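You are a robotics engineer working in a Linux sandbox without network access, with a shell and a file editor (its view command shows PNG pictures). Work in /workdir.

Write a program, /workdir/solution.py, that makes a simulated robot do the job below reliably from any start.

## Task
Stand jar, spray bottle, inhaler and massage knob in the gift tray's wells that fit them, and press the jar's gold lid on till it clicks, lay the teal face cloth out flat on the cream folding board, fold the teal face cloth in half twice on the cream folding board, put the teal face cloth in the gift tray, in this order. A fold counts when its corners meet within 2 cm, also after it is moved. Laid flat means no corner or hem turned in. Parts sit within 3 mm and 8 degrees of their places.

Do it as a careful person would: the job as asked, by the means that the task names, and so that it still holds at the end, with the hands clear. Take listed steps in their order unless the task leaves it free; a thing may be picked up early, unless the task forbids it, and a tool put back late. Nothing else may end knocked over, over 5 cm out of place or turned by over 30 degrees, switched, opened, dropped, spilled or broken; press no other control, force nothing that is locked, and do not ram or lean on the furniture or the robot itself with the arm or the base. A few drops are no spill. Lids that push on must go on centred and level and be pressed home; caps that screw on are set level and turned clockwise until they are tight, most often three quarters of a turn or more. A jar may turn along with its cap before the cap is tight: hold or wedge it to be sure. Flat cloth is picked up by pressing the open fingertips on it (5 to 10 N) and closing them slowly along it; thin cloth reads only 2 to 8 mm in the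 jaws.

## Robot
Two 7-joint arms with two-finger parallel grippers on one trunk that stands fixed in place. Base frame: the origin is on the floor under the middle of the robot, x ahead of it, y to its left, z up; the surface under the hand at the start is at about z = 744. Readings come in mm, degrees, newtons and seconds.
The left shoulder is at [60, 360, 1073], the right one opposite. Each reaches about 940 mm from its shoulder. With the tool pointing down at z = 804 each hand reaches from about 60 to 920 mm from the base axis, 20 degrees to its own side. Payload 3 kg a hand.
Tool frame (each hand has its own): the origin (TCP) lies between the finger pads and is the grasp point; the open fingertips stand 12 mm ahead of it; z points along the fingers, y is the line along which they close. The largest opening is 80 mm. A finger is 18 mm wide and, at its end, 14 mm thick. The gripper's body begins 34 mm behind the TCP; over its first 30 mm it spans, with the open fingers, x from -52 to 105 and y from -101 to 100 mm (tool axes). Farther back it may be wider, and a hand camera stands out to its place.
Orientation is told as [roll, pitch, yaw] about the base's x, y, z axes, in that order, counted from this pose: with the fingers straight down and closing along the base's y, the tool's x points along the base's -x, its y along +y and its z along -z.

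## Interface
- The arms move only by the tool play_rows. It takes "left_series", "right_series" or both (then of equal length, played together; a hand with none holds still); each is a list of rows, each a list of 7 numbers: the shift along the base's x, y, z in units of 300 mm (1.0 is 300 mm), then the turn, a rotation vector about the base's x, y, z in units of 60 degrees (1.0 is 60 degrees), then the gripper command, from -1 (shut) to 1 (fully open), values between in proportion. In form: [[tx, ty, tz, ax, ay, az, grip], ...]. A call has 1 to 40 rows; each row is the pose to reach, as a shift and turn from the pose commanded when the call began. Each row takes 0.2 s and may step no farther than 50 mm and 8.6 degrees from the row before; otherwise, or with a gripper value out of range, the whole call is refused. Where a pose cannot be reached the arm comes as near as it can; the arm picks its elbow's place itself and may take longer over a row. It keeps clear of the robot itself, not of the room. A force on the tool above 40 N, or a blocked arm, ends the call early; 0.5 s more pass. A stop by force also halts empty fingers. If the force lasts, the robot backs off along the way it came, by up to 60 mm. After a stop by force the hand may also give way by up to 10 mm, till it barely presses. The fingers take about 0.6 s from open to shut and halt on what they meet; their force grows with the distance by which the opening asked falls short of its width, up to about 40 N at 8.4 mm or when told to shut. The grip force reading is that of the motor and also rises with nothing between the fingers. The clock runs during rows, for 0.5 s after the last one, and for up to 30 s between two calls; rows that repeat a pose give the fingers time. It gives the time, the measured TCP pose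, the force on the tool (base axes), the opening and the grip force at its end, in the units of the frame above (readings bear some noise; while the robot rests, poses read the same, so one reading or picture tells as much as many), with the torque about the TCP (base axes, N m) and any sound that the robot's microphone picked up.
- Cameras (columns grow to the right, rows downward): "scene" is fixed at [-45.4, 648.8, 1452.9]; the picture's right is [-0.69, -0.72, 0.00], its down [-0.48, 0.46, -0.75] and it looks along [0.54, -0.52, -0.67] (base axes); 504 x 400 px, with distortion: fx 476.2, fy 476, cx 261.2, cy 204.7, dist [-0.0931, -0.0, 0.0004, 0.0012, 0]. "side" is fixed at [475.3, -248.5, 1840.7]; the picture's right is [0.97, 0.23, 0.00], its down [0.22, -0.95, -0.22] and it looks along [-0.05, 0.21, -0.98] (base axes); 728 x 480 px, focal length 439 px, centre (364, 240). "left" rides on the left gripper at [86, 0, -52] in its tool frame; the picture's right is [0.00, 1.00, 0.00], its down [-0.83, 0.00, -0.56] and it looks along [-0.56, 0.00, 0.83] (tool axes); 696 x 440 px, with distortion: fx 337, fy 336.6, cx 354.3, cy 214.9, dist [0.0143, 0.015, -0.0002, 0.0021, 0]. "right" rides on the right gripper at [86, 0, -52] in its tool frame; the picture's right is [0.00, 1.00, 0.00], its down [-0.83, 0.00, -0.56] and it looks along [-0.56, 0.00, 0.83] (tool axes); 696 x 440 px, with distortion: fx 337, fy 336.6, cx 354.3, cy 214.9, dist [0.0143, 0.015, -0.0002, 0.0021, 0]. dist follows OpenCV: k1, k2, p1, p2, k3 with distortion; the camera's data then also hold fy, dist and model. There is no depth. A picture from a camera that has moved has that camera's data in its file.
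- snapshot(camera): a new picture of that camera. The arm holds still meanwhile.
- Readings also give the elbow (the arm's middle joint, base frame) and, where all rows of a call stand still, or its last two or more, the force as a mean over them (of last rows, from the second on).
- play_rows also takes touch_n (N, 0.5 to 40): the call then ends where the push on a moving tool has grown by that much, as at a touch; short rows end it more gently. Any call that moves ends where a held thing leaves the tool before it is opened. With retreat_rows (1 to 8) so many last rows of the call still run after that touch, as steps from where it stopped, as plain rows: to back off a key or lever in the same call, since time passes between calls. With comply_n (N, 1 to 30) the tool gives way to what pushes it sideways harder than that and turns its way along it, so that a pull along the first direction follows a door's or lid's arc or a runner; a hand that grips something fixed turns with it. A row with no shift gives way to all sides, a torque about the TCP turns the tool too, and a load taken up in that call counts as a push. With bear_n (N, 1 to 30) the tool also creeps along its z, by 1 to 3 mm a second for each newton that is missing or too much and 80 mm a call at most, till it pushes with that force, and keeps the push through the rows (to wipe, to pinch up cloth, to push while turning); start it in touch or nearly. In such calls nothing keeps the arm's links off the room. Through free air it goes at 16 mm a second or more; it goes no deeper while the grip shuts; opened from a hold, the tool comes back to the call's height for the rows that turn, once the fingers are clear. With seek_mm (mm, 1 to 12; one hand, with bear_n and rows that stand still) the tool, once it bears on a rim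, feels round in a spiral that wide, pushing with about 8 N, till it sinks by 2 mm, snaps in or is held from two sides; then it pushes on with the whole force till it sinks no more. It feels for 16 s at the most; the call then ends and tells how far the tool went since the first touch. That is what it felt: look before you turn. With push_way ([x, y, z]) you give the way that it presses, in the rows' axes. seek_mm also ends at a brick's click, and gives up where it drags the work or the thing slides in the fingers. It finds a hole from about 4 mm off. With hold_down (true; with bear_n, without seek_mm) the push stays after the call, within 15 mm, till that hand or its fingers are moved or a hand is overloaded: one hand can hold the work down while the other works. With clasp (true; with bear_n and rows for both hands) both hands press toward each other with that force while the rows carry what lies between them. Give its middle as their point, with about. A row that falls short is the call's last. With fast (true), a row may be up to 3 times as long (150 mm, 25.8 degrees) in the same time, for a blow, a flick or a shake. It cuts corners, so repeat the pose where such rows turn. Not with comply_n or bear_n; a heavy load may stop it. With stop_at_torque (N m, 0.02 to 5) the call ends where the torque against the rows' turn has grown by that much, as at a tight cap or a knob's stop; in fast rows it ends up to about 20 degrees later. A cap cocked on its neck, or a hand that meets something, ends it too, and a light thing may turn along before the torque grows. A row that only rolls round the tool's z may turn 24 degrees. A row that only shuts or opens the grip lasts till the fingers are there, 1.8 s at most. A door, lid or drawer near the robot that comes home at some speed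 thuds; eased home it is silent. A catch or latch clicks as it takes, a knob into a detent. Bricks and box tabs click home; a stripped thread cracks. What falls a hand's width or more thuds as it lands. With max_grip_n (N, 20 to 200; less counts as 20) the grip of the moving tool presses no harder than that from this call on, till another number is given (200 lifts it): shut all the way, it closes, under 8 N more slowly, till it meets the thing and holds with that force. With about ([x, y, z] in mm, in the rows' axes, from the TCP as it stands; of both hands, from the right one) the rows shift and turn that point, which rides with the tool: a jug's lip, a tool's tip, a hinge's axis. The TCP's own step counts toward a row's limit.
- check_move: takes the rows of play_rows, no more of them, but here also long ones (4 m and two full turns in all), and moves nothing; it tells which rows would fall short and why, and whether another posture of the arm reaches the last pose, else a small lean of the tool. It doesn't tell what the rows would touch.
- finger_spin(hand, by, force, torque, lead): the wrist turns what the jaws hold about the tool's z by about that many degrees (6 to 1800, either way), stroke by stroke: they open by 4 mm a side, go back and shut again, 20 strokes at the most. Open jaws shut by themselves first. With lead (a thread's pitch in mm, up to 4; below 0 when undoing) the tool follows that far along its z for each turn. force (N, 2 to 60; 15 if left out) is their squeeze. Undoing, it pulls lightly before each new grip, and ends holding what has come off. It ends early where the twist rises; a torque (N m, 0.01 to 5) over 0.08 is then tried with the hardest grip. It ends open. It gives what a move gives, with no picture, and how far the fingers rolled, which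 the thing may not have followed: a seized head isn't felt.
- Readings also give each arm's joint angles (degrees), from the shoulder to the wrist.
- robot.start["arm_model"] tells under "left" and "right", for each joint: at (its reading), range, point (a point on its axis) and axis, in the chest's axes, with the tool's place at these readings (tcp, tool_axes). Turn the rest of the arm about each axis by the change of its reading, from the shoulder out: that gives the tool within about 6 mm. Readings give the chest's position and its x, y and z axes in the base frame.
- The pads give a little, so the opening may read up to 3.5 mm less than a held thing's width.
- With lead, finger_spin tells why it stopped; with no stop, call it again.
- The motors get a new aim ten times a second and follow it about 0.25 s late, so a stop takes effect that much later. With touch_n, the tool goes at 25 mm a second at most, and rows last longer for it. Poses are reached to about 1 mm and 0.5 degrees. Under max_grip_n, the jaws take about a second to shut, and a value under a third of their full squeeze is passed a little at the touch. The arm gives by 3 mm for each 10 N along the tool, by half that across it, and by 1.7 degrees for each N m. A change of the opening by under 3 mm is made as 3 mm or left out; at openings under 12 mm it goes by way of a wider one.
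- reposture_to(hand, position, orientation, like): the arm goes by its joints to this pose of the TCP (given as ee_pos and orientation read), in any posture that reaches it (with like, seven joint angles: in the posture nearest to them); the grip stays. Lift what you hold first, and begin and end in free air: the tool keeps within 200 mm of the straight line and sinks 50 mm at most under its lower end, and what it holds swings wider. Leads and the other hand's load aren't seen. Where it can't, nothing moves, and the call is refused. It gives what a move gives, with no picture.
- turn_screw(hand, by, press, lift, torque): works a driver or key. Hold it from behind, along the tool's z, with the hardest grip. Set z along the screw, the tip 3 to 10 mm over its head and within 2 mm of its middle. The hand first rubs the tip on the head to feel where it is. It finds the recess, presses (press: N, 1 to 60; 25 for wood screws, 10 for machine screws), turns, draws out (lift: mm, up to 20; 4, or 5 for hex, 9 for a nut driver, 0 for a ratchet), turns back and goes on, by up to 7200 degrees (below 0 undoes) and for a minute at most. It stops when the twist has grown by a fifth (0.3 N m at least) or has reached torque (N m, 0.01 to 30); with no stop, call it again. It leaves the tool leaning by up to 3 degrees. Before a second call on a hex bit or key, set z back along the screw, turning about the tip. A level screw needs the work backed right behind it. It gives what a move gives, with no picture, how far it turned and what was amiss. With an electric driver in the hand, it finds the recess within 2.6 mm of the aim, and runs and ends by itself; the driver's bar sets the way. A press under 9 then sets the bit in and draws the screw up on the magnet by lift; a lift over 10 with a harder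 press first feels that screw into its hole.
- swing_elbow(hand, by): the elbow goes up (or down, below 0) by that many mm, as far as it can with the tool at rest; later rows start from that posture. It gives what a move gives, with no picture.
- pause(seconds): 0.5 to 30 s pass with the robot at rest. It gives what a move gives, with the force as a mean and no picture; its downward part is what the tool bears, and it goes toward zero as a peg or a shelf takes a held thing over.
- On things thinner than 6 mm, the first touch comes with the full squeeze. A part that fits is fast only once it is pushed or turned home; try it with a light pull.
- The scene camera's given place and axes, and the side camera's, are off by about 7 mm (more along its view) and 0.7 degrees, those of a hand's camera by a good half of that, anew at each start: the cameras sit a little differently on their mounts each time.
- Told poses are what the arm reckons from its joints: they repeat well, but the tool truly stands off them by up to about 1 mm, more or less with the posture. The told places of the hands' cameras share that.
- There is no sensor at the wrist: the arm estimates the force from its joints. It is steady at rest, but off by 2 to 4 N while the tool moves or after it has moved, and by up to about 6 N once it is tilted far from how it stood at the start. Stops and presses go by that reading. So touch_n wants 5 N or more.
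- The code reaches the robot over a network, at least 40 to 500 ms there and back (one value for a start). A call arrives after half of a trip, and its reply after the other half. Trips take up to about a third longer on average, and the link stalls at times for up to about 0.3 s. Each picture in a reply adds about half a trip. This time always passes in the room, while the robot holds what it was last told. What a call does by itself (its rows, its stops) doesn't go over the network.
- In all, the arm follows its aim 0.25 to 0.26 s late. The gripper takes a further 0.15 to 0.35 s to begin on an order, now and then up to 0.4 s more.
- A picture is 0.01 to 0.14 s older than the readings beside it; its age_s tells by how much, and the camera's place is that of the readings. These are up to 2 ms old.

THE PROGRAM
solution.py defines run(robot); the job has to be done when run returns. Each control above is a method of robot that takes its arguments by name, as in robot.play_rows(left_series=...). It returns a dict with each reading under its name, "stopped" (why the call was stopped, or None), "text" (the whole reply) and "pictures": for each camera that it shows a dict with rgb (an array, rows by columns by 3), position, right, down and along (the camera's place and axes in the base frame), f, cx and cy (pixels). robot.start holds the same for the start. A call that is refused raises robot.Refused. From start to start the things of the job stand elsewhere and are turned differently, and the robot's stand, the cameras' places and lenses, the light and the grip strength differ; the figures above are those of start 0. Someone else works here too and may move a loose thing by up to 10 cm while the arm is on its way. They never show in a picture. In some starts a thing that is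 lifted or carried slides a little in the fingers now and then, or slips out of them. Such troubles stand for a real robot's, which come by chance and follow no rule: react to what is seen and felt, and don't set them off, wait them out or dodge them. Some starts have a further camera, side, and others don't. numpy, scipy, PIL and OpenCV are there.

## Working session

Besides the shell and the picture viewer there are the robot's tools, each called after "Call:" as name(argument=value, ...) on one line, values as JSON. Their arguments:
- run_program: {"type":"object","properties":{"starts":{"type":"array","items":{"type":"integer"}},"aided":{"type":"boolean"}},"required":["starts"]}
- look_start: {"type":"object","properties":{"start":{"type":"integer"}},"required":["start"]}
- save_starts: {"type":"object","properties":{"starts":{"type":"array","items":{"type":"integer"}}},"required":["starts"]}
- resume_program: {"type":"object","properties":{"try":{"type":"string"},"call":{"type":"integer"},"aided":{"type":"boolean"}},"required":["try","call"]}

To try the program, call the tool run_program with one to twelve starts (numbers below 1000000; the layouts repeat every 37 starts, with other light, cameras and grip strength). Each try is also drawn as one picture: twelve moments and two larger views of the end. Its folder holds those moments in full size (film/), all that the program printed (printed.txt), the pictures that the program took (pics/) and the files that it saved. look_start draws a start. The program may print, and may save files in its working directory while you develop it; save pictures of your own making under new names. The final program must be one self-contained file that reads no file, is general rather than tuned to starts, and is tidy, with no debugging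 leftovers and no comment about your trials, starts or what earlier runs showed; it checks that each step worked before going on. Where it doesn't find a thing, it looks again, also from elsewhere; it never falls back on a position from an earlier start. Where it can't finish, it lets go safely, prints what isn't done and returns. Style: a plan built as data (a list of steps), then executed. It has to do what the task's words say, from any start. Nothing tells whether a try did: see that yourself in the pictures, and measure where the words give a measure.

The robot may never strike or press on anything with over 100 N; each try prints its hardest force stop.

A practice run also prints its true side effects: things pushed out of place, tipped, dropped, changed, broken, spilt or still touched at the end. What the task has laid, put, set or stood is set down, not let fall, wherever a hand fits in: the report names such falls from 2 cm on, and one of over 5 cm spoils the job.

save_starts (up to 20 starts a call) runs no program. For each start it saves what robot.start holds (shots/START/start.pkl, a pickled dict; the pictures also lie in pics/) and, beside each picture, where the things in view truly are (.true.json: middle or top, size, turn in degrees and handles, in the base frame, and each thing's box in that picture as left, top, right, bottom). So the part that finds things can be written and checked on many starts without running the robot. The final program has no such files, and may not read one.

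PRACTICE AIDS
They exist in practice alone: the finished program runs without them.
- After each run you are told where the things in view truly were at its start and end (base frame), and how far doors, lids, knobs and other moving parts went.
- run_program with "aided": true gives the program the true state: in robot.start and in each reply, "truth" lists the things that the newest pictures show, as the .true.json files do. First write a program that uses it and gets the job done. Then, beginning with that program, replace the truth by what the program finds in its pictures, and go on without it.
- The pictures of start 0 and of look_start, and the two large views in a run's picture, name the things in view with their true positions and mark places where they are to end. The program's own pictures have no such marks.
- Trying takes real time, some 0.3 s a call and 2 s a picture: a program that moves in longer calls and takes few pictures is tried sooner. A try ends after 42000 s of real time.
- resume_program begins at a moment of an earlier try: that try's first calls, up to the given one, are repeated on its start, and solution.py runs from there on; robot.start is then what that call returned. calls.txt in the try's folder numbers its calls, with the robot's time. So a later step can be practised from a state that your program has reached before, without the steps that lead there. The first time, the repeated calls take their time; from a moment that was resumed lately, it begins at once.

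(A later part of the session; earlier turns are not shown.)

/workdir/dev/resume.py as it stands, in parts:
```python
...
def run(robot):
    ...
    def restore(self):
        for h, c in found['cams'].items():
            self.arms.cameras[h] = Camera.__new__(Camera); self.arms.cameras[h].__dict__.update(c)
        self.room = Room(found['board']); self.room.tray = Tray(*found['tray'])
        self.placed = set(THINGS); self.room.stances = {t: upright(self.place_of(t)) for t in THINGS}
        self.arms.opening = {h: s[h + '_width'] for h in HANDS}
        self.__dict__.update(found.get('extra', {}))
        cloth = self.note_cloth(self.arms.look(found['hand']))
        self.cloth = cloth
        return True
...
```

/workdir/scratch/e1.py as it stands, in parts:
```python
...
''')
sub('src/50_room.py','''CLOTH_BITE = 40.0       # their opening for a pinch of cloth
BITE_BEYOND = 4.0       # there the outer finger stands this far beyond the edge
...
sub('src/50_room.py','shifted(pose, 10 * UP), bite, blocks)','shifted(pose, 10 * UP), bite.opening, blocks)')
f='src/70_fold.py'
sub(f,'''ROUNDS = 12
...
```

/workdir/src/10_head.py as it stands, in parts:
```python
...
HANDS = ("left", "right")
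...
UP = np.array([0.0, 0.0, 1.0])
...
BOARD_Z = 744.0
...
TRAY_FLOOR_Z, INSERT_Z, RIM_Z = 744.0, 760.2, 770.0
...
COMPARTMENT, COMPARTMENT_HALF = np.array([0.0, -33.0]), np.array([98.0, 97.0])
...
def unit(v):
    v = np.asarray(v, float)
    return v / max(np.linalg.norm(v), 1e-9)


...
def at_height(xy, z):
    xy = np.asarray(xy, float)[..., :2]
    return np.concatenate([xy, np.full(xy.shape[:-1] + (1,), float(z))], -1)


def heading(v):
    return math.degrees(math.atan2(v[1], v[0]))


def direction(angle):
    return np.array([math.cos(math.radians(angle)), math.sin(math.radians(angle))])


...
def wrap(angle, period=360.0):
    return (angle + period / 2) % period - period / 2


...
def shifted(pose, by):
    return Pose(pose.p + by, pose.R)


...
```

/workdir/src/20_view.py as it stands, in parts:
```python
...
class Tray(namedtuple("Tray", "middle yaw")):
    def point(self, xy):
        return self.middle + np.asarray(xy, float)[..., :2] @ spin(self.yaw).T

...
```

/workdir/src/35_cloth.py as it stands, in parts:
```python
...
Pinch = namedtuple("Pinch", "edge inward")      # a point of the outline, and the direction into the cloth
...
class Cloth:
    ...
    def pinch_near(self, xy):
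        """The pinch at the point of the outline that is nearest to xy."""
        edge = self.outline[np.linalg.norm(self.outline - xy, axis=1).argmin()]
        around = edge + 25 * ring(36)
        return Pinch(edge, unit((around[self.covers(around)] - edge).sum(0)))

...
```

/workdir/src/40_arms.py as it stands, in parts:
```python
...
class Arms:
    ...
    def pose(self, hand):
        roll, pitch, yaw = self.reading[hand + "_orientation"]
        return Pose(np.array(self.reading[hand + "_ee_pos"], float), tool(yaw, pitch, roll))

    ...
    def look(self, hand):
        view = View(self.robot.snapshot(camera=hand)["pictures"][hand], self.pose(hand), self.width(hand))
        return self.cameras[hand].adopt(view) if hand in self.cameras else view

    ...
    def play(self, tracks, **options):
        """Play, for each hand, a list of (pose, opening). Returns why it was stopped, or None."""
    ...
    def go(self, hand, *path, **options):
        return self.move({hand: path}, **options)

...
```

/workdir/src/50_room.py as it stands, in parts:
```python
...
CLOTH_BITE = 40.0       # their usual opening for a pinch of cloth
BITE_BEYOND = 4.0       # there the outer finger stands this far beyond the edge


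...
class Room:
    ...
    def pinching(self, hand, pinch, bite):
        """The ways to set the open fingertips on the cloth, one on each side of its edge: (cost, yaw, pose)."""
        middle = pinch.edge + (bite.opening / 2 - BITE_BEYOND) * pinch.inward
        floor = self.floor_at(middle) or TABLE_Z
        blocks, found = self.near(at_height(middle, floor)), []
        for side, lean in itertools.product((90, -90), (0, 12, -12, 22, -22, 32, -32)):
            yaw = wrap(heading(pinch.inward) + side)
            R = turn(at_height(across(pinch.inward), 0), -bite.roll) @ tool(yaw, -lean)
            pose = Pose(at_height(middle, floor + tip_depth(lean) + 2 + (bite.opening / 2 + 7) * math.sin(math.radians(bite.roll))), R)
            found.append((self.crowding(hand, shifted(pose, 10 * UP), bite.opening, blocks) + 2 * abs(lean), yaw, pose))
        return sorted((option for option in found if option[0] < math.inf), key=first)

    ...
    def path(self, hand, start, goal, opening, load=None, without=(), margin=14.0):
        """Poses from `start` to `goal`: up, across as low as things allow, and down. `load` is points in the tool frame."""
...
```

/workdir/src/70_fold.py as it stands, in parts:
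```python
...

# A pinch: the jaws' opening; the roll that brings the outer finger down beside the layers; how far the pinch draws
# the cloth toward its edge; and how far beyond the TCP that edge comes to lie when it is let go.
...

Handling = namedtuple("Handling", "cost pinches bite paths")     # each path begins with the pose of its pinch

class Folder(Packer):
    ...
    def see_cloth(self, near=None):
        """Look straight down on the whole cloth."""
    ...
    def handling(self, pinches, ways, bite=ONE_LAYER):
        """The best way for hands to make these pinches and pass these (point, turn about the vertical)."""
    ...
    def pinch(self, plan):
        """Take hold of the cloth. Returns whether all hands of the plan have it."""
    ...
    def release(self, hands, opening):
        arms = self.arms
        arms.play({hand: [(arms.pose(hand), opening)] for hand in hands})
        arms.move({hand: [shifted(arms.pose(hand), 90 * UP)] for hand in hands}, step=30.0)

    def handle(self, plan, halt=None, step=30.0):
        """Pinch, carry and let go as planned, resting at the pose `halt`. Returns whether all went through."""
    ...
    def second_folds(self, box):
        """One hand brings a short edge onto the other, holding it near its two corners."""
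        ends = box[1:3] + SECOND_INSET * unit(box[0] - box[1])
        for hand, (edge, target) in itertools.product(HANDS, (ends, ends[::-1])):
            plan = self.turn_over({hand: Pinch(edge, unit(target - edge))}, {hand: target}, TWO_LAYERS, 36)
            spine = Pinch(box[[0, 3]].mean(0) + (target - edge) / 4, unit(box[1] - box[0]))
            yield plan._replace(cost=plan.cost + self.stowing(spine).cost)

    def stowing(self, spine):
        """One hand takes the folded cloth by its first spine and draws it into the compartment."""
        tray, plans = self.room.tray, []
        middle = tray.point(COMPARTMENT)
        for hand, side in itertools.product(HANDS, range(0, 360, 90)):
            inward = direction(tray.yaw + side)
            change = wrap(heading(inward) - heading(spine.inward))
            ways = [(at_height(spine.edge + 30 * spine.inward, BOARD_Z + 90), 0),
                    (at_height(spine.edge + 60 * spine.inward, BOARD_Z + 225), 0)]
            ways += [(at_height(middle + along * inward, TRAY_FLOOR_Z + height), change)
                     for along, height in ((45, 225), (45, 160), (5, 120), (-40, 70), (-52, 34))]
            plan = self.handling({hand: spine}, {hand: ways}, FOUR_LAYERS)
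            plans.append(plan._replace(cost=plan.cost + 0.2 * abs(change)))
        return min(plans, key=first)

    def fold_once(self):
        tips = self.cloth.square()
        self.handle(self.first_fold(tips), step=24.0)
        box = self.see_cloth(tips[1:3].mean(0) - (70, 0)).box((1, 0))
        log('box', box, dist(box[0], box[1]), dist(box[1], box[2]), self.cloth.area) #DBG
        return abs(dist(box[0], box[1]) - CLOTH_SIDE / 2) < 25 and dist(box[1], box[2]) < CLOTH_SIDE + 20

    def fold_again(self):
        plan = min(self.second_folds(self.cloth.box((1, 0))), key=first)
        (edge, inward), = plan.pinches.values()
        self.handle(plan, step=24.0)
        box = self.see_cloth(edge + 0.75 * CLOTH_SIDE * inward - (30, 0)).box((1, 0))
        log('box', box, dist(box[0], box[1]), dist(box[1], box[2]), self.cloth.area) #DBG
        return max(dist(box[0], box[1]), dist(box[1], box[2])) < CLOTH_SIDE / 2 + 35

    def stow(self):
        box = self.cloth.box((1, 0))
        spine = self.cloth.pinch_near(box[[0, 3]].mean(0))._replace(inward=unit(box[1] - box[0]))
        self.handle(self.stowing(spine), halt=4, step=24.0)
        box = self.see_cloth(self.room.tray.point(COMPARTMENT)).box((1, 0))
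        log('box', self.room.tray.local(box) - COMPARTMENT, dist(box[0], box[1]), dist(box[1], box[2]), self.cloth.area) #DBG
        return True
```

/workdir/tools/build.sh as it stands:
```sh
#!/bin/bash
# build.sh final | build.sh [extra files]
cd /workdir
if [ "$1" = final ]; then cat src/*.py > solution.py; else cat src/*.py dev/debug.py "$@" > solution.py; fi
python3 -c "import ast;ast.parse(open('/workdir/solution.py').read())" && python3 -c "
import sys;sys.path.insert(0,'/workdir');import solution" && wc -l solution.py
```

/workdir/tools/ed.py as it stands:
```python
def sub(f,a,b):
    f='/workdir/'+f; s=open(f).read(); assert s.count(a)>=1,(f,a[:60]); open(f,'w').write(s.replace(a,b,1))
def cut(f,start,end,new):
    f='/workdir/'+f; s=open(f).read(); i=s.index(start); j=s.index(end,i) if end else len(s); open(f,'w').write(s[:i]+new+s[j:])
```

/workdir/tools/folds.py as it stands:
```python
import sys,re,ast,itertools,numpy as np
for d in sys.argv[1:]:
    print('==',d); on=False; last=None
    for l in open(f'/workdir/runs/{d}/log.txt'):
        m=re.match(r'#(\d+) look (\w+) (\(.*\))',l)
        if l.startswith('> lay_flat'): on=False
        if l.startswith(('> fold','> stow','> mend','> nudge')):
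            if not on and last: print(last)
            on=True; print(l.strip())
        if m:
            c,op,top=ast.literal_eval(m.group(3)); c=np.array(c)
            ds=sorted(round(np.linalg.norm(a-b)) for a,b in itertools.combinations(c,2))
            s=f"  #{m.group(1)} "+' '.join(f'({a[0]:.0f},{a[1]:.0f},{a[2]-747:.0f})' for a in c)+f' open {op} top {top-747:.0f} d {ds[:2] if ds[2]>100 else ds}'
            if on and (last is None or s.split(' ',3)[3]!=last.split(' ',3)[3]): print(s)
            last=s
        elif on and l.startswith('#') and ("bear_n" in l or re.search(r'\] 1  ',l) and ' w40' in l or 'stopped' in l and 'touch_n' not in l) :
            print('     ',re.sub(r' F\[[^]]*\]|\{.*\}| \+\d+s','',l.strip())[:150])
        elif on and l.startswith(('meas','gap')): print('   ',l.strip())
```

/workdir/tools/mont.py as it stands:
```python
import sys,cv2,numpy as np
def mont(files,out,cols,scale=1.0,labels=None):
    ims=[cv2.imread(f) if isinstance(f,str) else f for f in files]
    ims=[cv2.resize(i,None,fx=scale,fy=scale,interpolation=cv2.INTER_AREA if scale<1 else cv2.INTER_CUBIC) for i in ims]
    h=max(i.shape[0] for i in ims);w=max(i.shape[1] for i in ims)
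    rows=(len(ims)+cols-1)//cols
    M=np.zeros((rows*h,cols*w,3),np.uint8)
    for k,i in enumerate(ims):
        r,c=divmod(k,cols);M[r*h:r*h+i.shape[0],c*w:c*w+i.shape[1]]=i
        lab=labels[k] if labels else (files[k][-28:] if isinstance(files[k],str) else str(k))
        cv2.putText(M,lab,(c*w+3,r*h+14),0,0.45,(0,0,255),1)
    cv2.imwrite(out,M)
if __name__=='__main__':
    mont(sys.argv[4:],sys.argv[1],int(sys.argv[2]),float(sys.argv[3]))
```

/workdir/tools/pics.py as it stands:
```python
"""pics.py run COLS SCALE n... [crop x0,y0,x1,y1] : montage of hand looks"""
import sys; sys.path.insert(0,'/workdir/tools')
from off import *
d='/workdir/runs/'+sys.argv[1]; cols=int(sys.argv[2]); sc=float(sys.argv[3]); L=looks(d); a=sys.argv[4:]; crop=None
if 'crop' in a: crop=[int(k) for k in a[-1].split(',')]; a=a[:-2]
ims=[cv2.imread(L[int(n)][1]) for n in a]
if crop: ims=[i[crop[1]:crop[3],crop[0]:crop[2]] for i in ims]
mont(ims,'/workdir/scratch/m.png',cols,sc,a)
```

```bash
cd /workdir; head -1 runs/018_start0/log.txt; python3 tools/folds.py 018_start0 | cut -c1-200; tail -3 runs/018_start0/log.txt | cut -c1-200
```

```text
resumed from /workdir/runs/014_start0/v160.pkl 284.4 [520.6, 45.6, 1114.3] 80.0
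== 018_start0
  #3 (661,191,4) (651,-101,6) (356,-95,5) (368,203,0) open 1.0 top 7 d [292, 293]
> fold_once
      #11 [310.6] 6  L [383.1, 188.3, 761.4] [4.2, -0.1, -92.0] w6.5 g8.8 J[150, -29, -137, 152, -85, 20, 0] R [373.2, -78.8, 759.8] [-4.1, -0.3, 88.8] w6.5
  #13 (648,193,4) (639,-105,6) (604,-98,21) (613,192,14) open 0.5 top 31 d [36, 39]
  #14 (648,193,4) (639,-105,6) (605,-98,21) (613,191,14) open 0.5 top 31 d [36, 38]
      #15 [319.7] 1  L [614.2, 179.6, 769.2] [0.1, -0.2, -92.1] w40.5 g0.0 J[148, -53, -130, 114, -60, 44, -37] R [605.4, -84.9, 769.4] [0.3, 0.3, 89.1] w40
      #17 [322.1] 1  R [605.6, -84.7, 873.6] [0.3, 0.3, 89.1] w40.3 g0.0 J[11, 27, 16, 113, -11, 41, -55]
  #24 (648,193,4) (640,-106,3) (644,-102,7) (643,191,16) open 0.51 top 17 d [7, 13]
> fold_again
      #29 [350.8] 6  L [603.5, 175.5, 761.5] [-8.3, -0.5, -0.7] w8.0 g31.3 J[18, 35, 1, 121, 20, 22, 0]
  #31 (635,-38,24) (645,-93,2) (649,-90,5) (632,-40,34) open 0.25 top 63 d [6, 11, 57, 60, 60, 63]
  #36 (643,-85,21) (645,-93,0) (650,-90,4) (638,-101,11) open 0.26 top 36 d [7, 15, 18, 19, 20, 23]
> stow
      #42 [377.2] 6  R [524.6, -18.9, 765.5] [-12.2, -0.4, 88.4] w11.0 g37.3 J[22, 36, 11, 122, -47, 17, -13]
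  #46 (508,-352,16) (495,-314,0) (488,-313,4) (489,-320,0) open 0.21 top 56 d [8, 8, 8, 41, 43, 45]
  #52 (513,-371,19) (499,-334,0) (492,-334,4) (493,-344,2) open 0.25 top 42 d [8, 10, 12, 38, 44, 45]
 [ 79.6  74.7]] 158.92320848262196 156.6607909003052 22542.75
< stow True
#53 [406.2 +21s] 22  L [329.6, 560.1, 1099.6] [0.0, 0.1, 0.0] w79.6 g0.1 F[1.4, -0.1, 0.6] J[7, -50, -36, 150, -28, 76, -11] 
```

```bash
cd /workdir; ls runs | tail -4; grep -n "^#\|untwist" runs/018_start0/log.txt | sed -e 's/ F\[[^]]*\]//g' -e 's/ +[0-9]*s//' | cut -c1-210 | grep -v " look " | head -50; python3 tools/pics.py 018_start0 3 0.9 24 31 36 46 52 38
```

```text
015_start28
016_start0
017_start0
018_start0
5:#2 [285.7] 2  L [532.5, 45.4, 1113.5] [-0.3, 22.3, -0.2] w80.0 g0.0 J[76, 23, -56, 90, 26, 99, 17] 
12:#4 [293.1] 17  L [381.6, 189.0, 849.4] [3.8, -0.2, -92.4] w40.1 g0.0 J[102, -9, -82, 163, -34, 18, -39] 
15:#6 [297.0] 15  R [371.4, -79.7, 849.5] [-3.6, 0.2, 88.8] w39.7 g0.1 J[28, 5, 13, 154, -11, 19, -37] 
18:#8 [298.7] 3  L [382.2, 187.2, 781.7] [4.1, -0.2, -92.4] w40.1 g0.1 J[151, -22, -138, 154, -75, 16, -8] R [372.2, -80.1, 782.5] [-4.0, -0.1, 88.8] w39.7 g0.0 J[34, 18, 4, 152, -25, 8, -26] 
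19:#9 [300.5] 2 {'touch_n': 5} L [382.5, 188.6, 759.3] [4.0, -0.2, -91.9] w40.1 g0.2 J[150, -29, -138, 151, -86, 19, 0] stopped in row 2 (left hand): the force on the tool changed by as much as was asked; the c
20:#10 [302.4] 2 {'touch_n': 5} R [372.6, -78.5, 759.4] [-4.0, -0.2, 88.8] w39.9 g0.5 J[38, 23, 0, 150, -28, 5, -23] stopped in row 2 (right hand): the force on the tool changed by as much as was asked; the com
21:#11 [310.6] 6 {'bear_n': 6} L [383.1, 188.3, 761.4] [4.2, -0.1, -92.0] w6.5 g8.8 J[150, -29, -137, 152, -85, 20, 0] R [373.2, -78.8, 759.8] [-4.1, -0.3, 88.8] w6.5 g9.5 J[38, 23, 0, 150, -28, 5, -23] 
23:#12 [313.9] 14  L [613.8, 179.8, 769.2] [0.0, -0.2, -92.2] w5.3 g4.5 J[148, -53, -130, 114, -60, 44, -37] R [605.2, -84.8, 769.6] [0.3, 0.3, 89.1] w6.3 g9.2 J[14, 39, 12, 111, -15, 31, -52] 
27:#15 [319.7] 1  L [614.2, 179.6, 769.2] [0.1, -0.2, -92.1] w40.5 g0.0 J[148, -53, -130, 114, -60, 44, -37] R [605.4, -84.9, 769.4] [0.3, 0.3, 89.1] w40.3 g0.1 J[14, 39, 12, 111, -15, 31, -52] 
28:#16 [321.2] 5  L [614.8, 179.6, 859.3] [0.1, -0.2, -92.1] w40.5 g0.1 J[141, -45, -120, 117, -52, 51, -41] R [605.9, -84.9, 859.6] [0.3, 0.3, 89.1] w40.3 g0.1 J[12, 29, 16, 113, -12, 40, -55] 
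32:#17 [322.1] 1  R [605.6, -84.7, 873.6] [0.3, 0.3, 89.1] w40.3 g0.0 J[11, 27, 16, 113, -11, 41, -55] 
33:#18 [325.4] 14  R [329.6, -479.6, 1099.9] [0.0, -0.4, -0.2] w80.0 g0.0 J[-19, -49, -4, 156, -3, 72, -21] 
34:#19 [326.6] 3  L [614.6, 180.0, 909.3] [0.1, -0.2, -92.1] w40.5 g0.0 J[136, -41, -113, 117, -47, 55, -44] 
35:#20 [330.2] 15  L [605.0, 45.7, 1114.3] [0.1, 22.0, 0.3] w80.0 g0.0 J[164, -50, -106, 69, -31, 106, 51] 
36:> untwist left P[ 605.4   46.2 1113.6]
37:#21 [331.6] 4  L [549.7, 46.3, 1113.9] [0.1, 21.9, 0.2] w80.0 g0.1 J[152, -45, -99, 86, -27, 100, 55] 
38:#22 [335.7] 0 {'hand': 'left', 'position': [549.3821410764665, 46.1879663446245, 1113.5702725287586], 'orientation': [0, 0, 0.0], 'like': [32.6696690009017, 10, 0, 115, 0, 55, 32.6696690009017]} L [549.5, 45
39:< untwist None
40:#23 [337.3] 5  L [605.0, 46.1, 1113.5] [-0.2, 22.2, -0.1] w80.0 g0.0 J[27, 28, -1, 70, 10, 101, 26] 
51:#25 [343.9] 10  L [602.4, 183.7, 852.0] [-7.9, 0.2, -0.6] w40.1 g0.1 J[20, 23, -3, 124, 16, 32, 3] 
54:#27 [345.2] 3  L [601.4, 177.3, 783.7] [-8.2, -0.1, -0.1] w40.1 g0.0 J[18, 32, 0, 122, 19, 24, 1] 
55:#28 [347.1] 2 {'touch_n': 5} L [602.3, 177.9, 759.9] [-8.2, -0.1, -0.6] w40.1 g0.0 J[18, 35, 1, 121, 20, 22, 0] stopped in row 2 (left hand): the force on the tool changed by as much as was asked; the comman
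56:#29 [350.8] 6 {'bear_n': 6} L [603.5, 175.5, 761.5] [-8.3, -0.5, -0.7] w8.0 g31.3 J[18, 35, 1, 121, 20, 22, 0] 
58:#30 [354.1] 14  L [597.9, -57.7, 775.3] [0.4, 0.2, 0.1] w7.6 g30.3 J[43, 47, -6, 94, 6, 40, 34] 
61:#32 [355.4] 1  L [597.8, -57.6, 775.2] [0.4, 0.2, 0.1] w39.5 g0.0 J[43, 47, -6, 94, 7, 40, 34] 
62:#33 [356.9] 5  L [597.8, -57.5, 864.8] [0.4, 0.1, 0.1] w39.5 g0.1 J[44, 38, -7, 96, 5, 47, 35] 
66:#34 [358.9] 7  L [597.8, -57.0, 1077.6] [0.4, 0.1, 0.1] w39.5 g0.1 J[43, 24, -7, 84, 3, 72, 36] 
67:#35 [360.4] 5  L [592.0, -23.0, 1113.9] [-0.2, 22.3, -0.2] w79.6 g0.1 J[34, 35, -4, 61, 14, 104, 31] 
78:#37 [366.3] 18  L [329.6, 559.9, 1100.3] [0.0, -0.1, -0.1] w79.6 g0.1 J[8, -51, -36, 150, -28, 77, -10] 
79:#38 [370.1] 16  R [521.2, -20.3, 855.0] [-12.0, 0.2, 88.7] w56.0 g0.1 J[15, 23, 20, 127, -36, 26, -23] 
82:#40 [371.4] 3  R [522.6, -19.7, 787.0] [-12.1, 0.2, 88.7] w56.0 g0.0 J[20, 32, 14, 124, -45, 20, -16] 
83:#41 [373.2] 2 {'touch_n': 5} R [523.2, -19.6, 765.4] [-11.7, -0.2, 88.2] w56.0 g0.6 J[22, 36, 12, 122, -46, 18, -14] stopped in row 2 (right hand): the force on the tool changed by as much as was asked; the 
84:#42 [377.2] 6 {'bear_n': 6} R [524.6, -18.9, 765.5] [-12.2, -0.4, 88.4] w11.0 g37.3 J[22, 36, 11, 122, -47, 17, -13] 
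86:#43 [383.6] 29  R [560.7, -339.2, 899.8] [0.2, 0.0, 9.4] w10.3 g34.7 J[-15, 8, 17, 137, -4, 35, -4] 
87:#44 [385.1] 5  R [562.1, -338.8, 904.2] [0.2, 0.1, 9.4] w10.3 g33.9 J[-15, 8, 17, 137, -4, 36, -4] 
88:#45 [387.3] 8  R [546.7, -242.3, 779.7] [-0.3, -0.2, 9.1] w10.1 g34.3 J[-3, 26, 14, 135, -19, 20, 19] 
91:#47 [388.8] 1  R [546.3, -243.1, 778.4] [-0.3, 0.0, 9.2] w55.5 g0.0 J[-3, 27, 14, 135, -19, 20, 18] 
92:#48 [390.3] 5  R [545.7, -243.1, 868.5] [-0.2, 0.0, 9.2] w55.7 g0.1 J[-8, 13, 21, 137, -9, 31, 11] 
96:#49 [391.3] 2  R [546.6, -242.6, 889.1] [-0.2, 0.0, 9.2] w55.7 g0.0 J[-9, 10, 22, 137, -7, 34, 10] 
97:#50 [394.0] 11  R [330.2, -479.3, 1100.0] [0.3, 0.0, 0.0] w79.6 g0.1 J[-23, -49, -1, 156, 0, 73, -24] 
98:#51 [399.8] 22  L [443.0, -238.0, 1139.9] [0.0, 1.9, -26.5] w79.6 g0.1 J[50, 33, 10, 62, -4, 88, 33] 
106:#53 [406.2] 22  L [329.6, 560.1, 1099.6] [0.0, 0.1, 0.0] w79.6 g0.1 J[7, -50, -36, 150, -28, 76, -11] Traceback (most recent call last):
  File "/workdir/tools/pics.py", line 6, in <module>
    ims=[cv2.imread(L[int(n)][1]) for n in a]
                    ~^^^^^^^^
KeyError: 38
```

```bash
cd /workdir; python3 tools/pics.py 018_start0 3 0.9 24 31 36 39 46 52
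```

```text
(no output)
```

View /workdir/scratch/m.png

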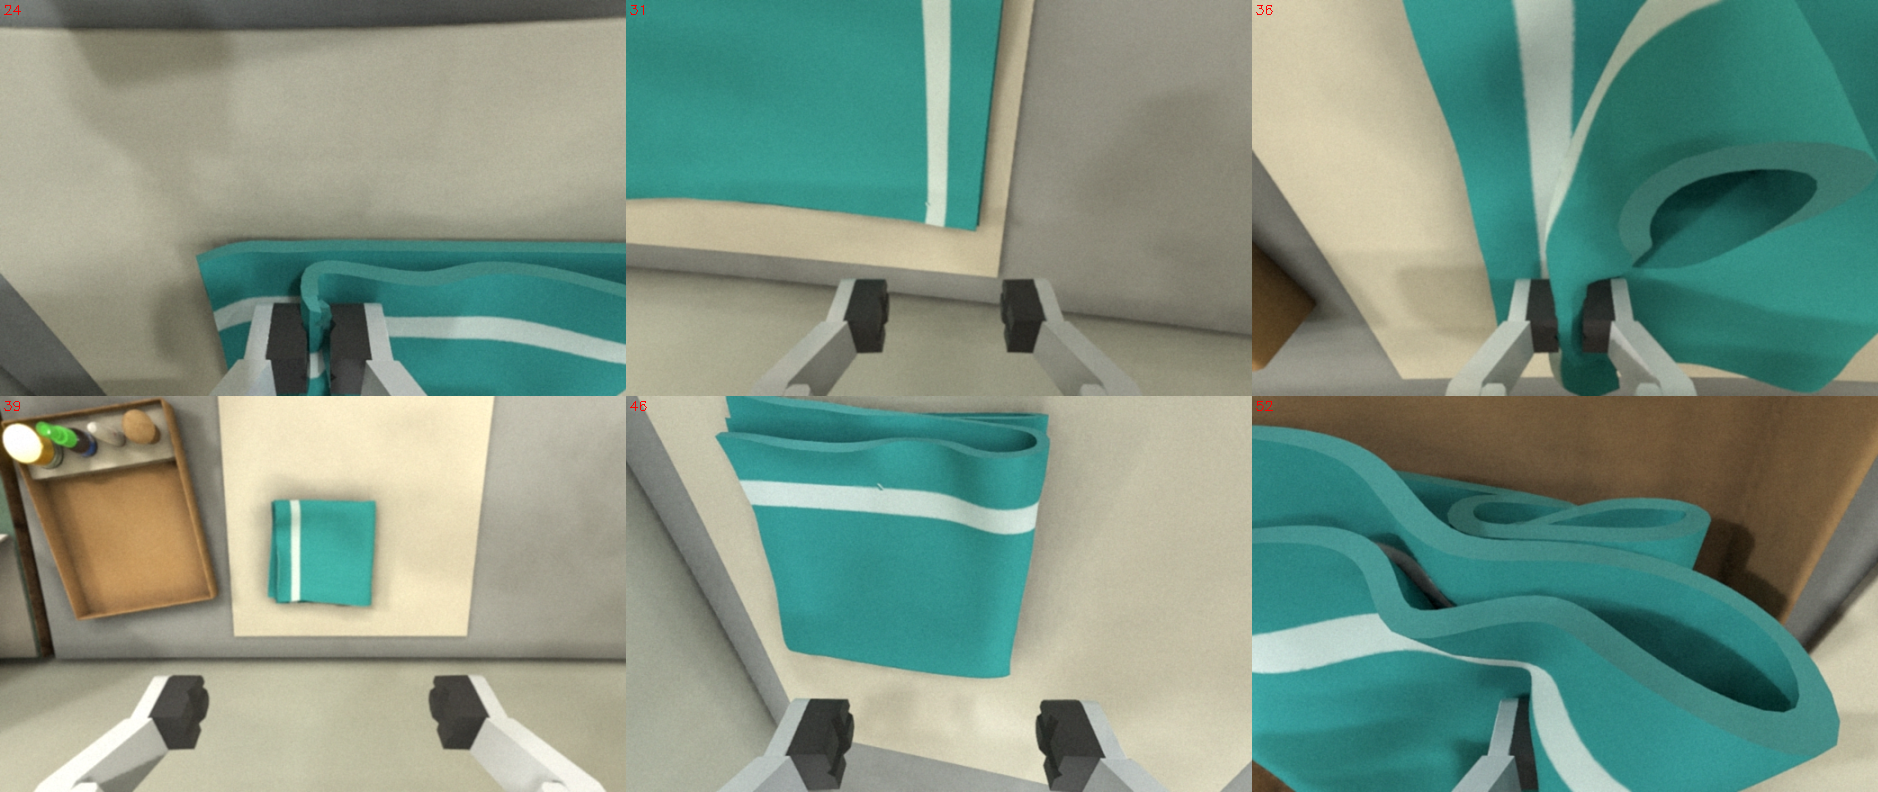

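```bash
cd /workdir; sed -n '/^def looks/,/^def /p' tools/off.py; ls runs/018_start0/pics | head -12; cat > scratch/e2.py <<'E'
import sys; sys.path.insert(0,'/workdir/tools')
from ed import *
f='src/70_fold.py'
cut(f,'# A pinch: the jaws','Handling = ','''# A pinch: the jaws' opening; how far inside the edge its middle lies; the roll that brings the outer finger down
# beside the layers; how far it draws the cloth toward the edge; and how far beyond the TCP the edge falls when let go.
Bite = namedtuple("Bite", "opening depth roll drag lead")
ONE_LAYER, TWO_LAYERS, RIDGE = Bite(CLOTH_BITE, 16, 4, 12, 32), Bite(CLOTH_BITE, 16, 8, 15, 32), Bite(80.0, 76, 0, 0, 0)
FIRST_BITE, SECOND_INSET = ONE_LAYER, 45.0

''')
sub('src/50_room.py','(bite.opening / 2 - BITE_BEYOND) * pinch.inward','bite.depth * pinch.inward')
sub('src/50_room.py','''BITE_BEYOND = 4.0       # there the outer finger stands this far beyond the edge
''','')
cut(f,'''            ways = [(at_height(spine.edge + 30''','''            plans.append(''','''            ways = [(at_height(spine.edge + RIDGE.depth * spine.inward, BOARD_Z + 170), 0)]
            ways += [(at_height(middle, TRAY_FLOOR_Z + height), change) for height in (170, 100, 36)]
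            plan = self.handling({hand: spine}, {hand: ways}, RIDGE)
''')
sub(f,'''        self.handle(self.stowing(spine), halt=4, step=24.0)
''','''        plan, arms = self.stowing(spine), self.arms
        (hand, path), = plan.paths.items()
        if self.pinch(plan):
            arms.look(hand) #DBG
            arms.go(hand, path[1], step=24.0) #DBG
            arms.look(hand) #DBG
            arms.go(hand, *path[1:], step=24.0)
            arms.look(hand) #DBG
            arms.go(hand, shifted(path[-1], -20 * UP), touch_n=5)
            self.release([hand], RIDGE.opening)
''')
E
python3 scratch/e2.py; tools/build.sh dev/resume.py; grep -n "snapshot" runs/018_start0/calls.txt | tail -8
```

```text
def looks(d):
    """{debug call number: (View, record)} of a run."""
    ps=sorted(glob.glob(d+'/v*.pkl'),key=lambda f:int(os.path.basename(f)[1:-4])); fs=sorted([f for f in glob.glob(d+'/pics/*.png') if not os.path.basename(f).startswith('000') and ('left' in f[-9:] or 'right' in f[-10:])],key=lambda f:int(os.path.basename(f).split('_')[0]))
    return {int(os.path.basename(p)[1:-4]):(p,f) for p,f in zip(ps,fs)}
def load(d,n):
191_left.json
191_left.png
192_left.json
192_left.png
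194_left.json
194_left.png
196_left.json
196_left.png
198_right.json
198_right.png
205_left.json
205_left.png
1947 solution.py
174:174 314.1 s snapshot
184:184 337.3 s snapshot
186:186 344.0 s snapshot
191:191 354.2 s snapshot
196:196 360.5 s snapshot
199:199 370.1 s snapshot
206:206 387.3 s snapshot
212:212 399.9 s snapshot
```

```bash
cd /workdir; sed -i 's/for p,f in zip(ps,fs)}/for p,f in zip(ps,fs[len(fs)-len(ps):])}/' tools/off.py
```

```text
(no output)
```

Call:
resume_program(try="018_start0", call=196, aided=true)

```text
start 0: the program ran to its end; ended at 403 s after 20 calls; force stops 0; side effects: none; picture: runs/019_start0/film.png
truly, at the start (base frame, mm): brown gift tray middle [522.0, -301.0, 755.0], turned 99.0 degrees; green balm jar middle [542.0, 438.0, 759.0], turned -14.0 degrees; sealed spray bottle middle [637.0, 462.0, 779.0], turned -94.0 degrees; white inhaler stick middle [687.0, 348.0, 773.0], turned -50.0 degrees; wooden massage knob middle [452.0, 235.0, 769.0], turned -108.0 degrees; gold lid middle [593.0, 276.0, 748.0], turned -10.0 degrees; teal face cloth middle [394.0, 374.0, 762.0], its own corners [[477.0, 422.0, 753.0], [417.0, 305.0, 743.0], [395.0, 250.0, 743.0], [434.0, 507.0, 743.0]], 28% lying open; cream folding board top [522.0, 25.0, 744.0], turned -90.0 degrees; gift tray top [554.0, -296.0, 744.0], turned 99.0 degrees; open bottle of rub middle [235.0, 636.0, 771.0], turned 51.0 degrees
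truly, at the end (base frame, mm): brown gift tray middle [523.0, -303.0, 755.0], turned 99.0 degrees; green balm jar middle [437.0, -388.0, 763.0], turned -124.0 degrees; sealed spray bottle middle [428.0, -335.0, 783.0], turned -163.0 degrees; white inhaler stick middle [422.0, -290.0, 777.0], turned -110.0 degrees; wooden massage knob middle [415.0, -246.0, 773.0], turned -167.0 degrees; gold lid middle [437.0, -388.0, 782.0], turned -59.0 degrees; teal face cloth middle [557.0, -293.0, 768.0], its own corners [[624.0, -343.0, 751.0], [579.0, -356.0, 750.0], [594.0, -356.0, 747.0], [617.0, -360.0, 747.0]], 19% lying open; cream folding board top [522.0, 25.0, 744.0], turned -90.0 degrees; gift tray top [555.0, -297.0, 744.0], turned 99.0 degrees; blue spray box middle [375.0, -535.0, 781.0], turned 0.0 degrees; purple roll-on box middle [379.0, -603.0, 781.0], turned 0.0 degrees; open bottle of rub middle [235.0, 636.0, 771.0], turned 51.0 degrees; open bottle of rub middle [235.0, 694.0, 771.0], turned -168.0 degrees; yellow balm box middle [375.0, -671.0, 781.0], turned 0.0 degrees; small blue tray middle [175.0, 665.0, 747.0], turned -90.0 degrees; red inhaler box middle [379.0, -739.0, 781.0], turned 0.0 degrees
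```

```bash
cd /workdir; head -1 runs/019_start0/log.txt; python3 tools/folds.py 019_start0 | cut -c1-200; grep "^#" runs/019_start0/log.txt | sed -e 's/ J\[[^]]*\]//g' | cut -c1-150
```

```text
resumed from /workdir/runs/018_start0/v036.pkl 360.5 [591.9, -22.9, 1113.8] 79.6
== 019_start0
  #1 (643,-85,21) (645,-93,0) (650,-90,4) (638,-101,11) open 0.26 top 36 d [7, 15, 18, 19, 20, 23]
> stow
      #7 [375.0] 6  R [566.5, -20.2, 770.8] [-0.1, -0.1, 88.8] w17.1 g39.6 J[19, 39, 14, 112, -18, 31, -43]
  #8 (620,-76,21) (622,-85,0) (626,-82,5) (617,-93,9) open 0.18 top 47 d [7, 13, 15, 18, 21, 23]
  #10 (610,-81,120) (583,-86,87) (586,-89,95) (603,-96,116) open 0.13 top 181 d [9, 17, 28, 36, 37, 43]
  #12 (611,-346,9) (579,-355,0) (591,-356,0) (609,-360,1) open 0.16 top 56 d [12, 16, 18, 24, 30, 34]
  #14 (614,-344,10) (579,-356,2) (593,-355,0) (611,-359,1) open 0.16 top 57 d [14, 18, 18, 26, 32, 38]
  #19 (624,-343,4) (579,-356,3) (594,-356,0) (617,-360,0) open 0.19 top 56 d [15, 19, 23, 33, 38, 47]
#1 look left ([[643.0, -85.0, 768.0], [645.0, -93.0, 747.0], [650.0, -90.0, 751.0], [638.0, -101.0, 758.0]], 0.26, 783.0)
#2 [365.3 +24s] 18  L [329.9, 559.6, 1100.4] [0.0, -0.2, -0.1] w79.6 g0.0 F[0.7, 1.4, 0.0] 
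#3 [369.3 +20s] 16  R [573.6, -21.4, 847.6] [0.1, -0.1, 88.5] w80.0 g0.1 F[-0.1, 1.1, 0.5] 
#4 look right ([[643.0, -85.0, 768.0], [645.0, -93.0, 747.0], [650.0, -90.0, 751.0], [638.0, -101.0, 758.0]], 0.26, 783.0)
#5 [370.5 +11s] 3  R [565.5, -20.9, 780.5] [0.0, -0.1, 88.4] w80.0 g0.0 F[1.5, 1.1, 0.9] 
#6 [371.9 +33s] 2 {'touch_n': 5} R [565.8, -20.2, 771.5] [-0.4, 0.2, 88.9] w80.0 g0.1 F[0.6, 2.8, 2.0] stopped in row 2 (right hand): the force on the
#7 [375.0 +93s] 6 {'bear_n': 6} R [566.5, -20.2, 770.8] [-0.1, -0.1, 88.8] w17.1 g39.6 F[1.2, 2.2, 7.2] 
#8 look right ([[620.0, -76.0, 768.0], [622.0, -85.0, 747.0], [626.0, -82.0, 752.0], [617.0, -93.0, 756.0]], 0.18, 794.0)
#9 [377.2 +73s] 8  R [572.0, -21.4, 909.9] [-0.1, 0.1, 88.9] w16.3 g37.5 F[-0.8, 1.7, -2.1] 
#10 look right ([[610.0, -81.0, 867.0], [583.0, -86.0, 834.0], [586.0, -89.0, 842.0], [603.0, -96.0, 863.0]], 0.13, 928.0)
#11 [382.1 +144s] 21  R [556.3, -294.0, 781.8] [0.1, 0.2, 98.8] w16.0 g36.1 F[0.4, 2.1, 4.6] 
#12 look right ([[611.0, -346.0, 756.0], [579.0, -355.0, 747.0], [591.0, -356.0, 747.0], [609.0, -360.0, 748.0]], 0.16, 803.0)
#13 [383.3 +17s] 2 {'touch_n': 5} R [557.1, -293.3, 780.5] [0.0, 0.3, 99.2] w16.1 g37.0 F[0.3, 1.6, 3.0] stopped in row 1 (right hand): the force on t
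#14 look right ([[614.0, -344.0, 757.0], [579.0, -356.0, 749.0], [593.0, -355.0, 747.0], [611.0, -359.0, 748.0]], 0.16, 804.0)
#15 [385.8 +25s] 1  R [557.6, -293.3, 781.3] [0.3, 0.3, 99.4] w80.0 g0.0 F[-0.1, 2.0, -0.5] 
#16 [387.4 +6s] 5  R [555.1, -294.7, 868.2] [0.3, 0.3, 98.9] w80.0 g0.0 F[-0.8, 1.2, -2.7] 
#17 [391.2 +9s] 16  R [329.5, -480.1, 1100.3] [-0.2, -0.2, 0.1] w80.0 g0.2 F[-0.1, 1.6, -1.4] 
#18 [396.4 +26s] 22  L [441.6, -237.2, 1139.0] [0.3, 1.9, -26.5] w79.6 g0.1 F[-1.4, 1.0, 0.2] 
#19 look left ([[624.0, -343.0, 751.0], [579.0, -356.0, 750.0], [594.0, -356.0, 747.0], [617.0, -360.0, 747.0]], 0.19, 803.0)
#20 [403.2 +28s] 22  L [330.2, 559.4, 1100.0] [-0.2, 0.1, -0.1] w79.6 g0.1 F[1.1, 1.1, -0.1] 
```

```bash
cd /workdir; python3 tools/pics.py 019_start0 2 0.9 8 10 12 19
```

```text
(no output)
```

View /workdir/scratch/m.png

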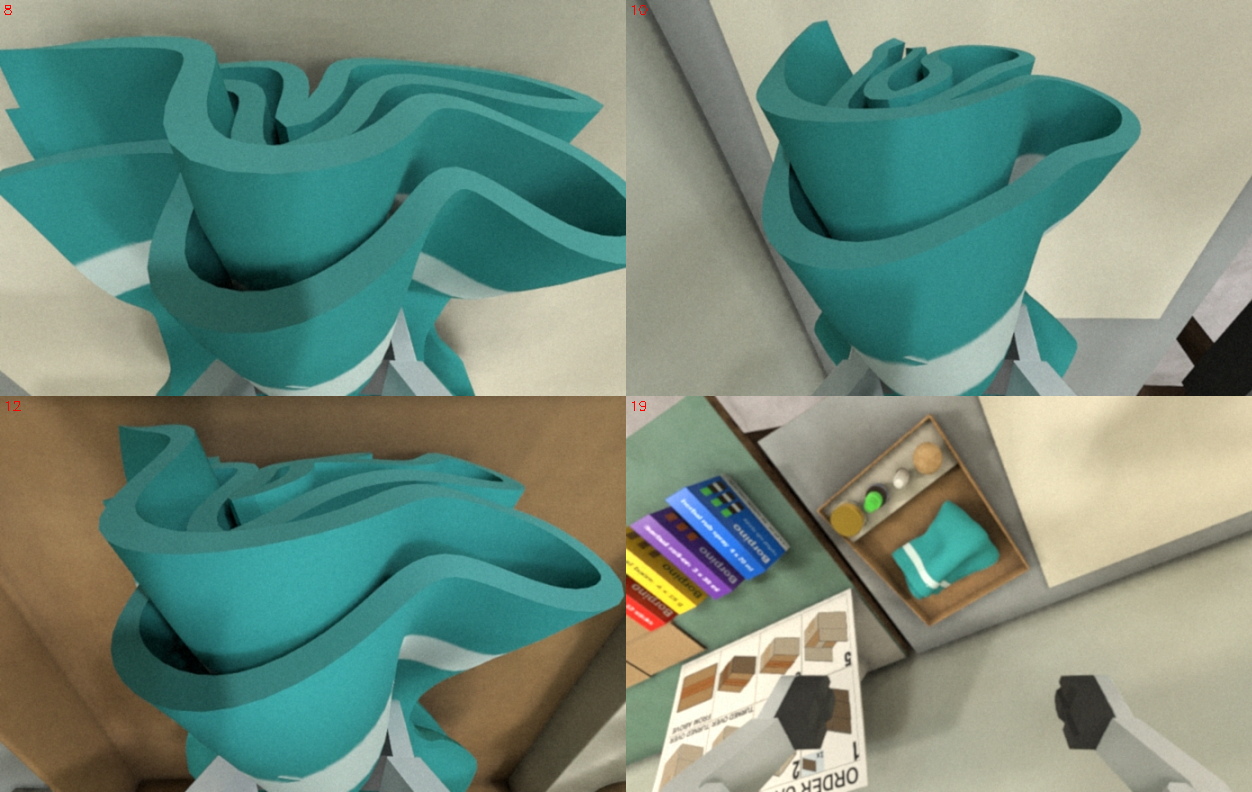

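```bash
cd /workdir; cat > scratch/e3.py <<'E'
import sys; sys.path.insert(0,'/workdir/tools')
from ed import *
f='src/70_fold.py'
sub(f,'Bite(80.0, 76, 0, 0, 0)','Bite(60.0, 62, 0, 0, 0)')
cut(f,'''            spine = Pinch(box[[0, 3]]''','''    def fold_once(''','''            tip = target + SECOND_INSET * unit(box[1] - box[0])
            yield plan._replace(cost=plan.cost + self.stowing(Pinch(tip, unit(unit(edge - target) + unit(target - tip)))).cost)

    def stowing(self, corner):
        """One hand takes the folded cloth just inside its four corners and draws it across the compartment."""
        tray, plans = self.room.tray, []
        middle = tray.point(COMPARTMENT)
        for hand, side in itertools.product(HANDS, range(45, 360, 90)):
            inward = direction(tray.yaw + side)
            change = wrap(heading(inward) - heading(corner.inward))
            ways = [(at_height(corner.edge + along * corner.inward, BOARD_Z + height), 0) for along, height in ((80, 100), (150, 250))]
            ways += [(at_height(middle + along * inward, TRAY_FLOOR_Z + height), change)
                     for along, height in ((90, 250), (90, 200), (60, 155), (0, 105), (-40, 60), (-48, 36))]
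            plan = self.handling({hand: corner}, {hand: ways}, RIDGE)
            plans.append(plan._replace(cost=plan.cost + 0.2 * abs(change)))
        return min(plans, key=first)

''')
sub(f,'''        self.handle(plan, step=24.0)
        box = self.see_cloth(edge''','''        self.handle(plan, step=24.0)
        self.free_side = inward
        box = self.see_cloth(edge''')
cut(f,'''        spine = self.cloth.pinch_near(box''','''        box = self.see_cloth(self.room.tray''','''        tip = max(box[1:3], key=lambda point: point @ self.free_side)
        plan, arms = self.stowing(Pinch(tip, unit(box.mean(0) - tip))), self.arms
        (hand, path), = plan.paths.items()
        if self.pinch(plan):
            arms.look(hand) #DBG
            arms.go(hand, *path[1:5], step=24.0)
            arms.play({hand: [(path[4], 0.0)] * 5})
            arms.look(hand) #DBG
            arms.go(hand, *path[5:], step=24.0)
            arms.go(hand, shifted(path[-1], -20 * UP), touch_n=5)
            arms.look(hand) #DBG
            arms.play({hand: [(arms.pose(hand), RIDGE.opening * share) for share in (0.4, 0.6, 0.8, 1, 1)]}, bear_n=4)
            self.release([hand], RIDGE.opening)
''')
sub('dev/resume.py',"        self.__dict__.update(found.get('extra', {}))","        self.free_side = np.array([0., -1]); self.__dict__.update(found.get('extra', {}))")
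E
python3 scratch/e3.py; tools/build.sh dev/resume.py
```

```text
1951 solution.py
```

Call:
resume_program(try="018_start0", call=196, aided=true)

```text
start 0: the program ran to its end; ended at 408 s after 23 calls; force stops 0; side effects: none; picture: runs/020_start0/film.png
truly, at the start (base frame, mm): brown gift tray middle [522.0, -301.0, 755.0], turned 99.0 degrees; green balm jar middle [542.0, 438.0, 759.0], turned -14.0 degrees; sealed spray bottle middle [637.0, 462.0, 779.0], turned -94.0 degrees; white inhaler stick middle [687.0, 348.0, 773.0], turned -50.0 degrees; wooden massage knob middle [452.0, 235.0, 769.0], turned -108.0 degrees; gold lid middle [593.0, 276.0, 748.0], turned -10.0 degrees; teal face cloth middle [394.0, 374.0, 762.0], its own corners [[477.0, 422.0, 753.0], [417.0, 305.0, 743.0], [395.0, 250.0, 743.0], [434.0, 507.0, 743.0]], 28% lying open; cream folding board top [522.0, 25.0, 744.0], turned -90.0 degrees; gift tray top [554.0, -296.0, 744.0], turned 99.0 degrees; open bottle of rub middle [235.0, 636.0, 771.0], turned 51.0 degrees
truly, at the end (base frame, mm): brown gift tray middle [523.0, -302.0, 755.0], turned 99.0 degrees; green balm jar middle [437.0, -388.0, 763.0], turned -124.0 degrees; sealed spray bottle middle [428.0, -335.0, 783.0], turned -163.0 degrees; white inhaler stick middle [422.0, -290.0, 777.0], turned -110.0 degrees; wooden massage knob middle [415.0, -246.0, 773.0], turned -167.0 degrees; gold lid middle [437.0, -388.0, 782.0], turned -59.0 degrees; teal face cloth middle [542.0, -281.0, 761.0], its own corners [[636.0, -339.0, 754.0], [573.0, -260.0, 747.0], [593.0, -315.0, 749.0], [627.0, -354.0, 747.0]], 27% lying open; cream folding board top [522.0, 25.0, 744.0], turned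 -90.0 degrees; gift tray top [555.0, -297.0, 744.0], turned 99.0 degrees; blue spray box middle [375.0, -535.0, 781.0], turned 0.0 degrees; purple roll-on box middle [379.0, -603.0, 781.0], turned 0.0 degrees; yellow balm box middle [375.0, -671.0, 781.0], turned 0.0 degrees; red inhaler box middle [379.0, -739.0, 781.0], turned 0.0 degrees; capping leaflet middle [459.0, 850.0, 873.0], turned -90.0 degrees
```

```bash
cd /workdir; python3 tools/folds.py 020_start0 | cut -c1-200; grep "^#\|pinch e\|^> pinch" runs/020_start0/log.txt | grep -v " look " | sed -e 's/ J\[[^]]*\]//g' | cut -c1-130; python3 tools/pics.py 020_start0 3 0.8 $(grep " look " runs/020_start0/log.txt | sed 's/^#\([0-9]*\).*/\1/' | tail -6)
```

```text
== 020_start0
  #1 (643,-85,21) (645,-93,0) (650,-90,4) (638,-101,11) open 0.26 top 36 d [7, 15, 18, 19, 20, 23]
> stow
      #7 [375.6] 6  R [605.4, -50.9, 769.6] [-0.3, 0.1, 43.3] w9.7 g38.7 J[14, 42, 15, 108, -19, 33, -1]
  #8 (627,-66,9) (629,-74,-1) (634,-71,3) (624,-82,6) open 0.21 top 37 d [7, 10, 12, 13, 15, 17]
  #11 (500,-254,169) (575,-267,3) (492,-245,140) (491,-264,152) open 0.17 top 202 d [22, 22, 31, 162, 171, 183]
  #14 (613,-337,8) (584,-269,-1) (594,-315,-1) (601,-341,-1) open 0.24 top 55 d [16, 27, 30, 47, 74, 74]
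      #15 [389.6] 5  R [595.1, -322.0, 769.3] [0.3, -0.1, 54.4] w59.7 g0.0 J[-3, 31, 6, 128, -8, 22, -45]
  #16 (628,-340,4) (572,-260,-1) (593,-314,0) (616,-350,-1) open 0.26 top 49 d [16, 43, 44, 58, 98, 100]
  #22 (636,-339,7) (573,-260,0) (593,-315,2) (627,-354,0) open 0.27 top 47 d [19, 49, 52, 59, 101, 108]
> pinch H(99,r[ 650.2 -100.9]133 n9)
#2 [365.5 +20s] 18  L [329.6, 560.2, 1100.2] [0.1, -0.2, -0.1] w79.6 g0.0 F[-0.7, 0.4, 1.3] 
#3 [369.4 +18s] 16  R [607.5, -55.6, 847.7] [0.2, -0.1, 43.1] w60.0 g0.0 F[-1.0, 1.3, 0.3] 
pinch error [-4.3  3.8]
#5 [370.7 +9s] 3  R [603.9, -51.6, 780.8] [-0.3, -0.1, 43.1] w60.0 g0.0 F[1.1, 0.7, 0.7] 
#6 [372.1 +30s] 2 {'touch_n': 5} R [604.6, -51.6, 771.5] [-0.3, -0.1, 43.1] w60.0 g0.1 F[-0.7, 2.3, 2.2] stopped in row 2 (right h
#7 [375.6 +97s] 6 {'bear_n': 6} R [605.4, -50.9, 769.6] [-0.3, 0.1, 43.3] w9.7 g38.7 F[0.7, 1.9, 6.4] 
#9 [381.9 +106s] 28  R [480.2, -242.3, 940.1] [0.3, 0.0, 54.0] w9.3 g37.0 F[0.0, 1.6, -1.1] 
#10 [383.5 +11s] 5  R [481.8, -242.2, 943.6] [-0.1, 0.1, 54.3] w9.3 g37.5 F[-0.2, 1.1, -2.5] 
#12 [386.3 +28s] 11  R [593.2, -321.9, 780.4] [0.1, -0.1, 54.3] w9.3 g37.2 F[-0.1, 0.8, 1.0] 
#13 [387.7 +18s] 1 {'touch_n': 5} R [595.2, -322.0, 771.4] [0.2, -0.1, 54.0] w9.3 g36.6 F[1.1, 0.5, 2.3] stopped in row 1 (right h
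#15 [389.6 +22s] 5 {'bear_n': 4} R [595.1, -322.0, 769.3] [0.3, -0.1, 54.4] w59.7 g0.0 F[1.1, -0.5, 4.0] 
#17 [390.4 +8s] 1  R [595.0, -322.0, 769.2] [0.4, -0.1, 54.4] w59.7 g0.0 F[1.0, -0.4, 4.1] 
#18 [392.0 +13s] 5  R [594.0, -322.5, 857.2] [0.1, -0.2, 54.3] w59.9 g0.0 F[0.0, 1.6, -1.4] 
#19 [393.4 +3s] 4  R [593.5, -322.2, 942.8] [0.1, -0.2, 54.4] w59.9 g0.0 F[-0.6, 2.0, -2.6] 
#20 [395.9 +5s] 10  R [330.4, -479.9, 1098.5] [-0.2, 0.2, 0.0] w79.8 g0.1 F[-0.9, 1.7, 0.2] 
#21 [401.0 +11s] 22  L [441.7, -237.7, 1139.1] [-0.1, 2.2, -26.2] w79.6 g0.1 F[-1.9, -0.8, 0.7] 
#23 [407.8 +15s] 22  L [330.1, 559.8, 1100.5] [0.1, -0.3, -0.4] w79.6 g0.0 F[-1.6, 1.0, -0.6] 
```

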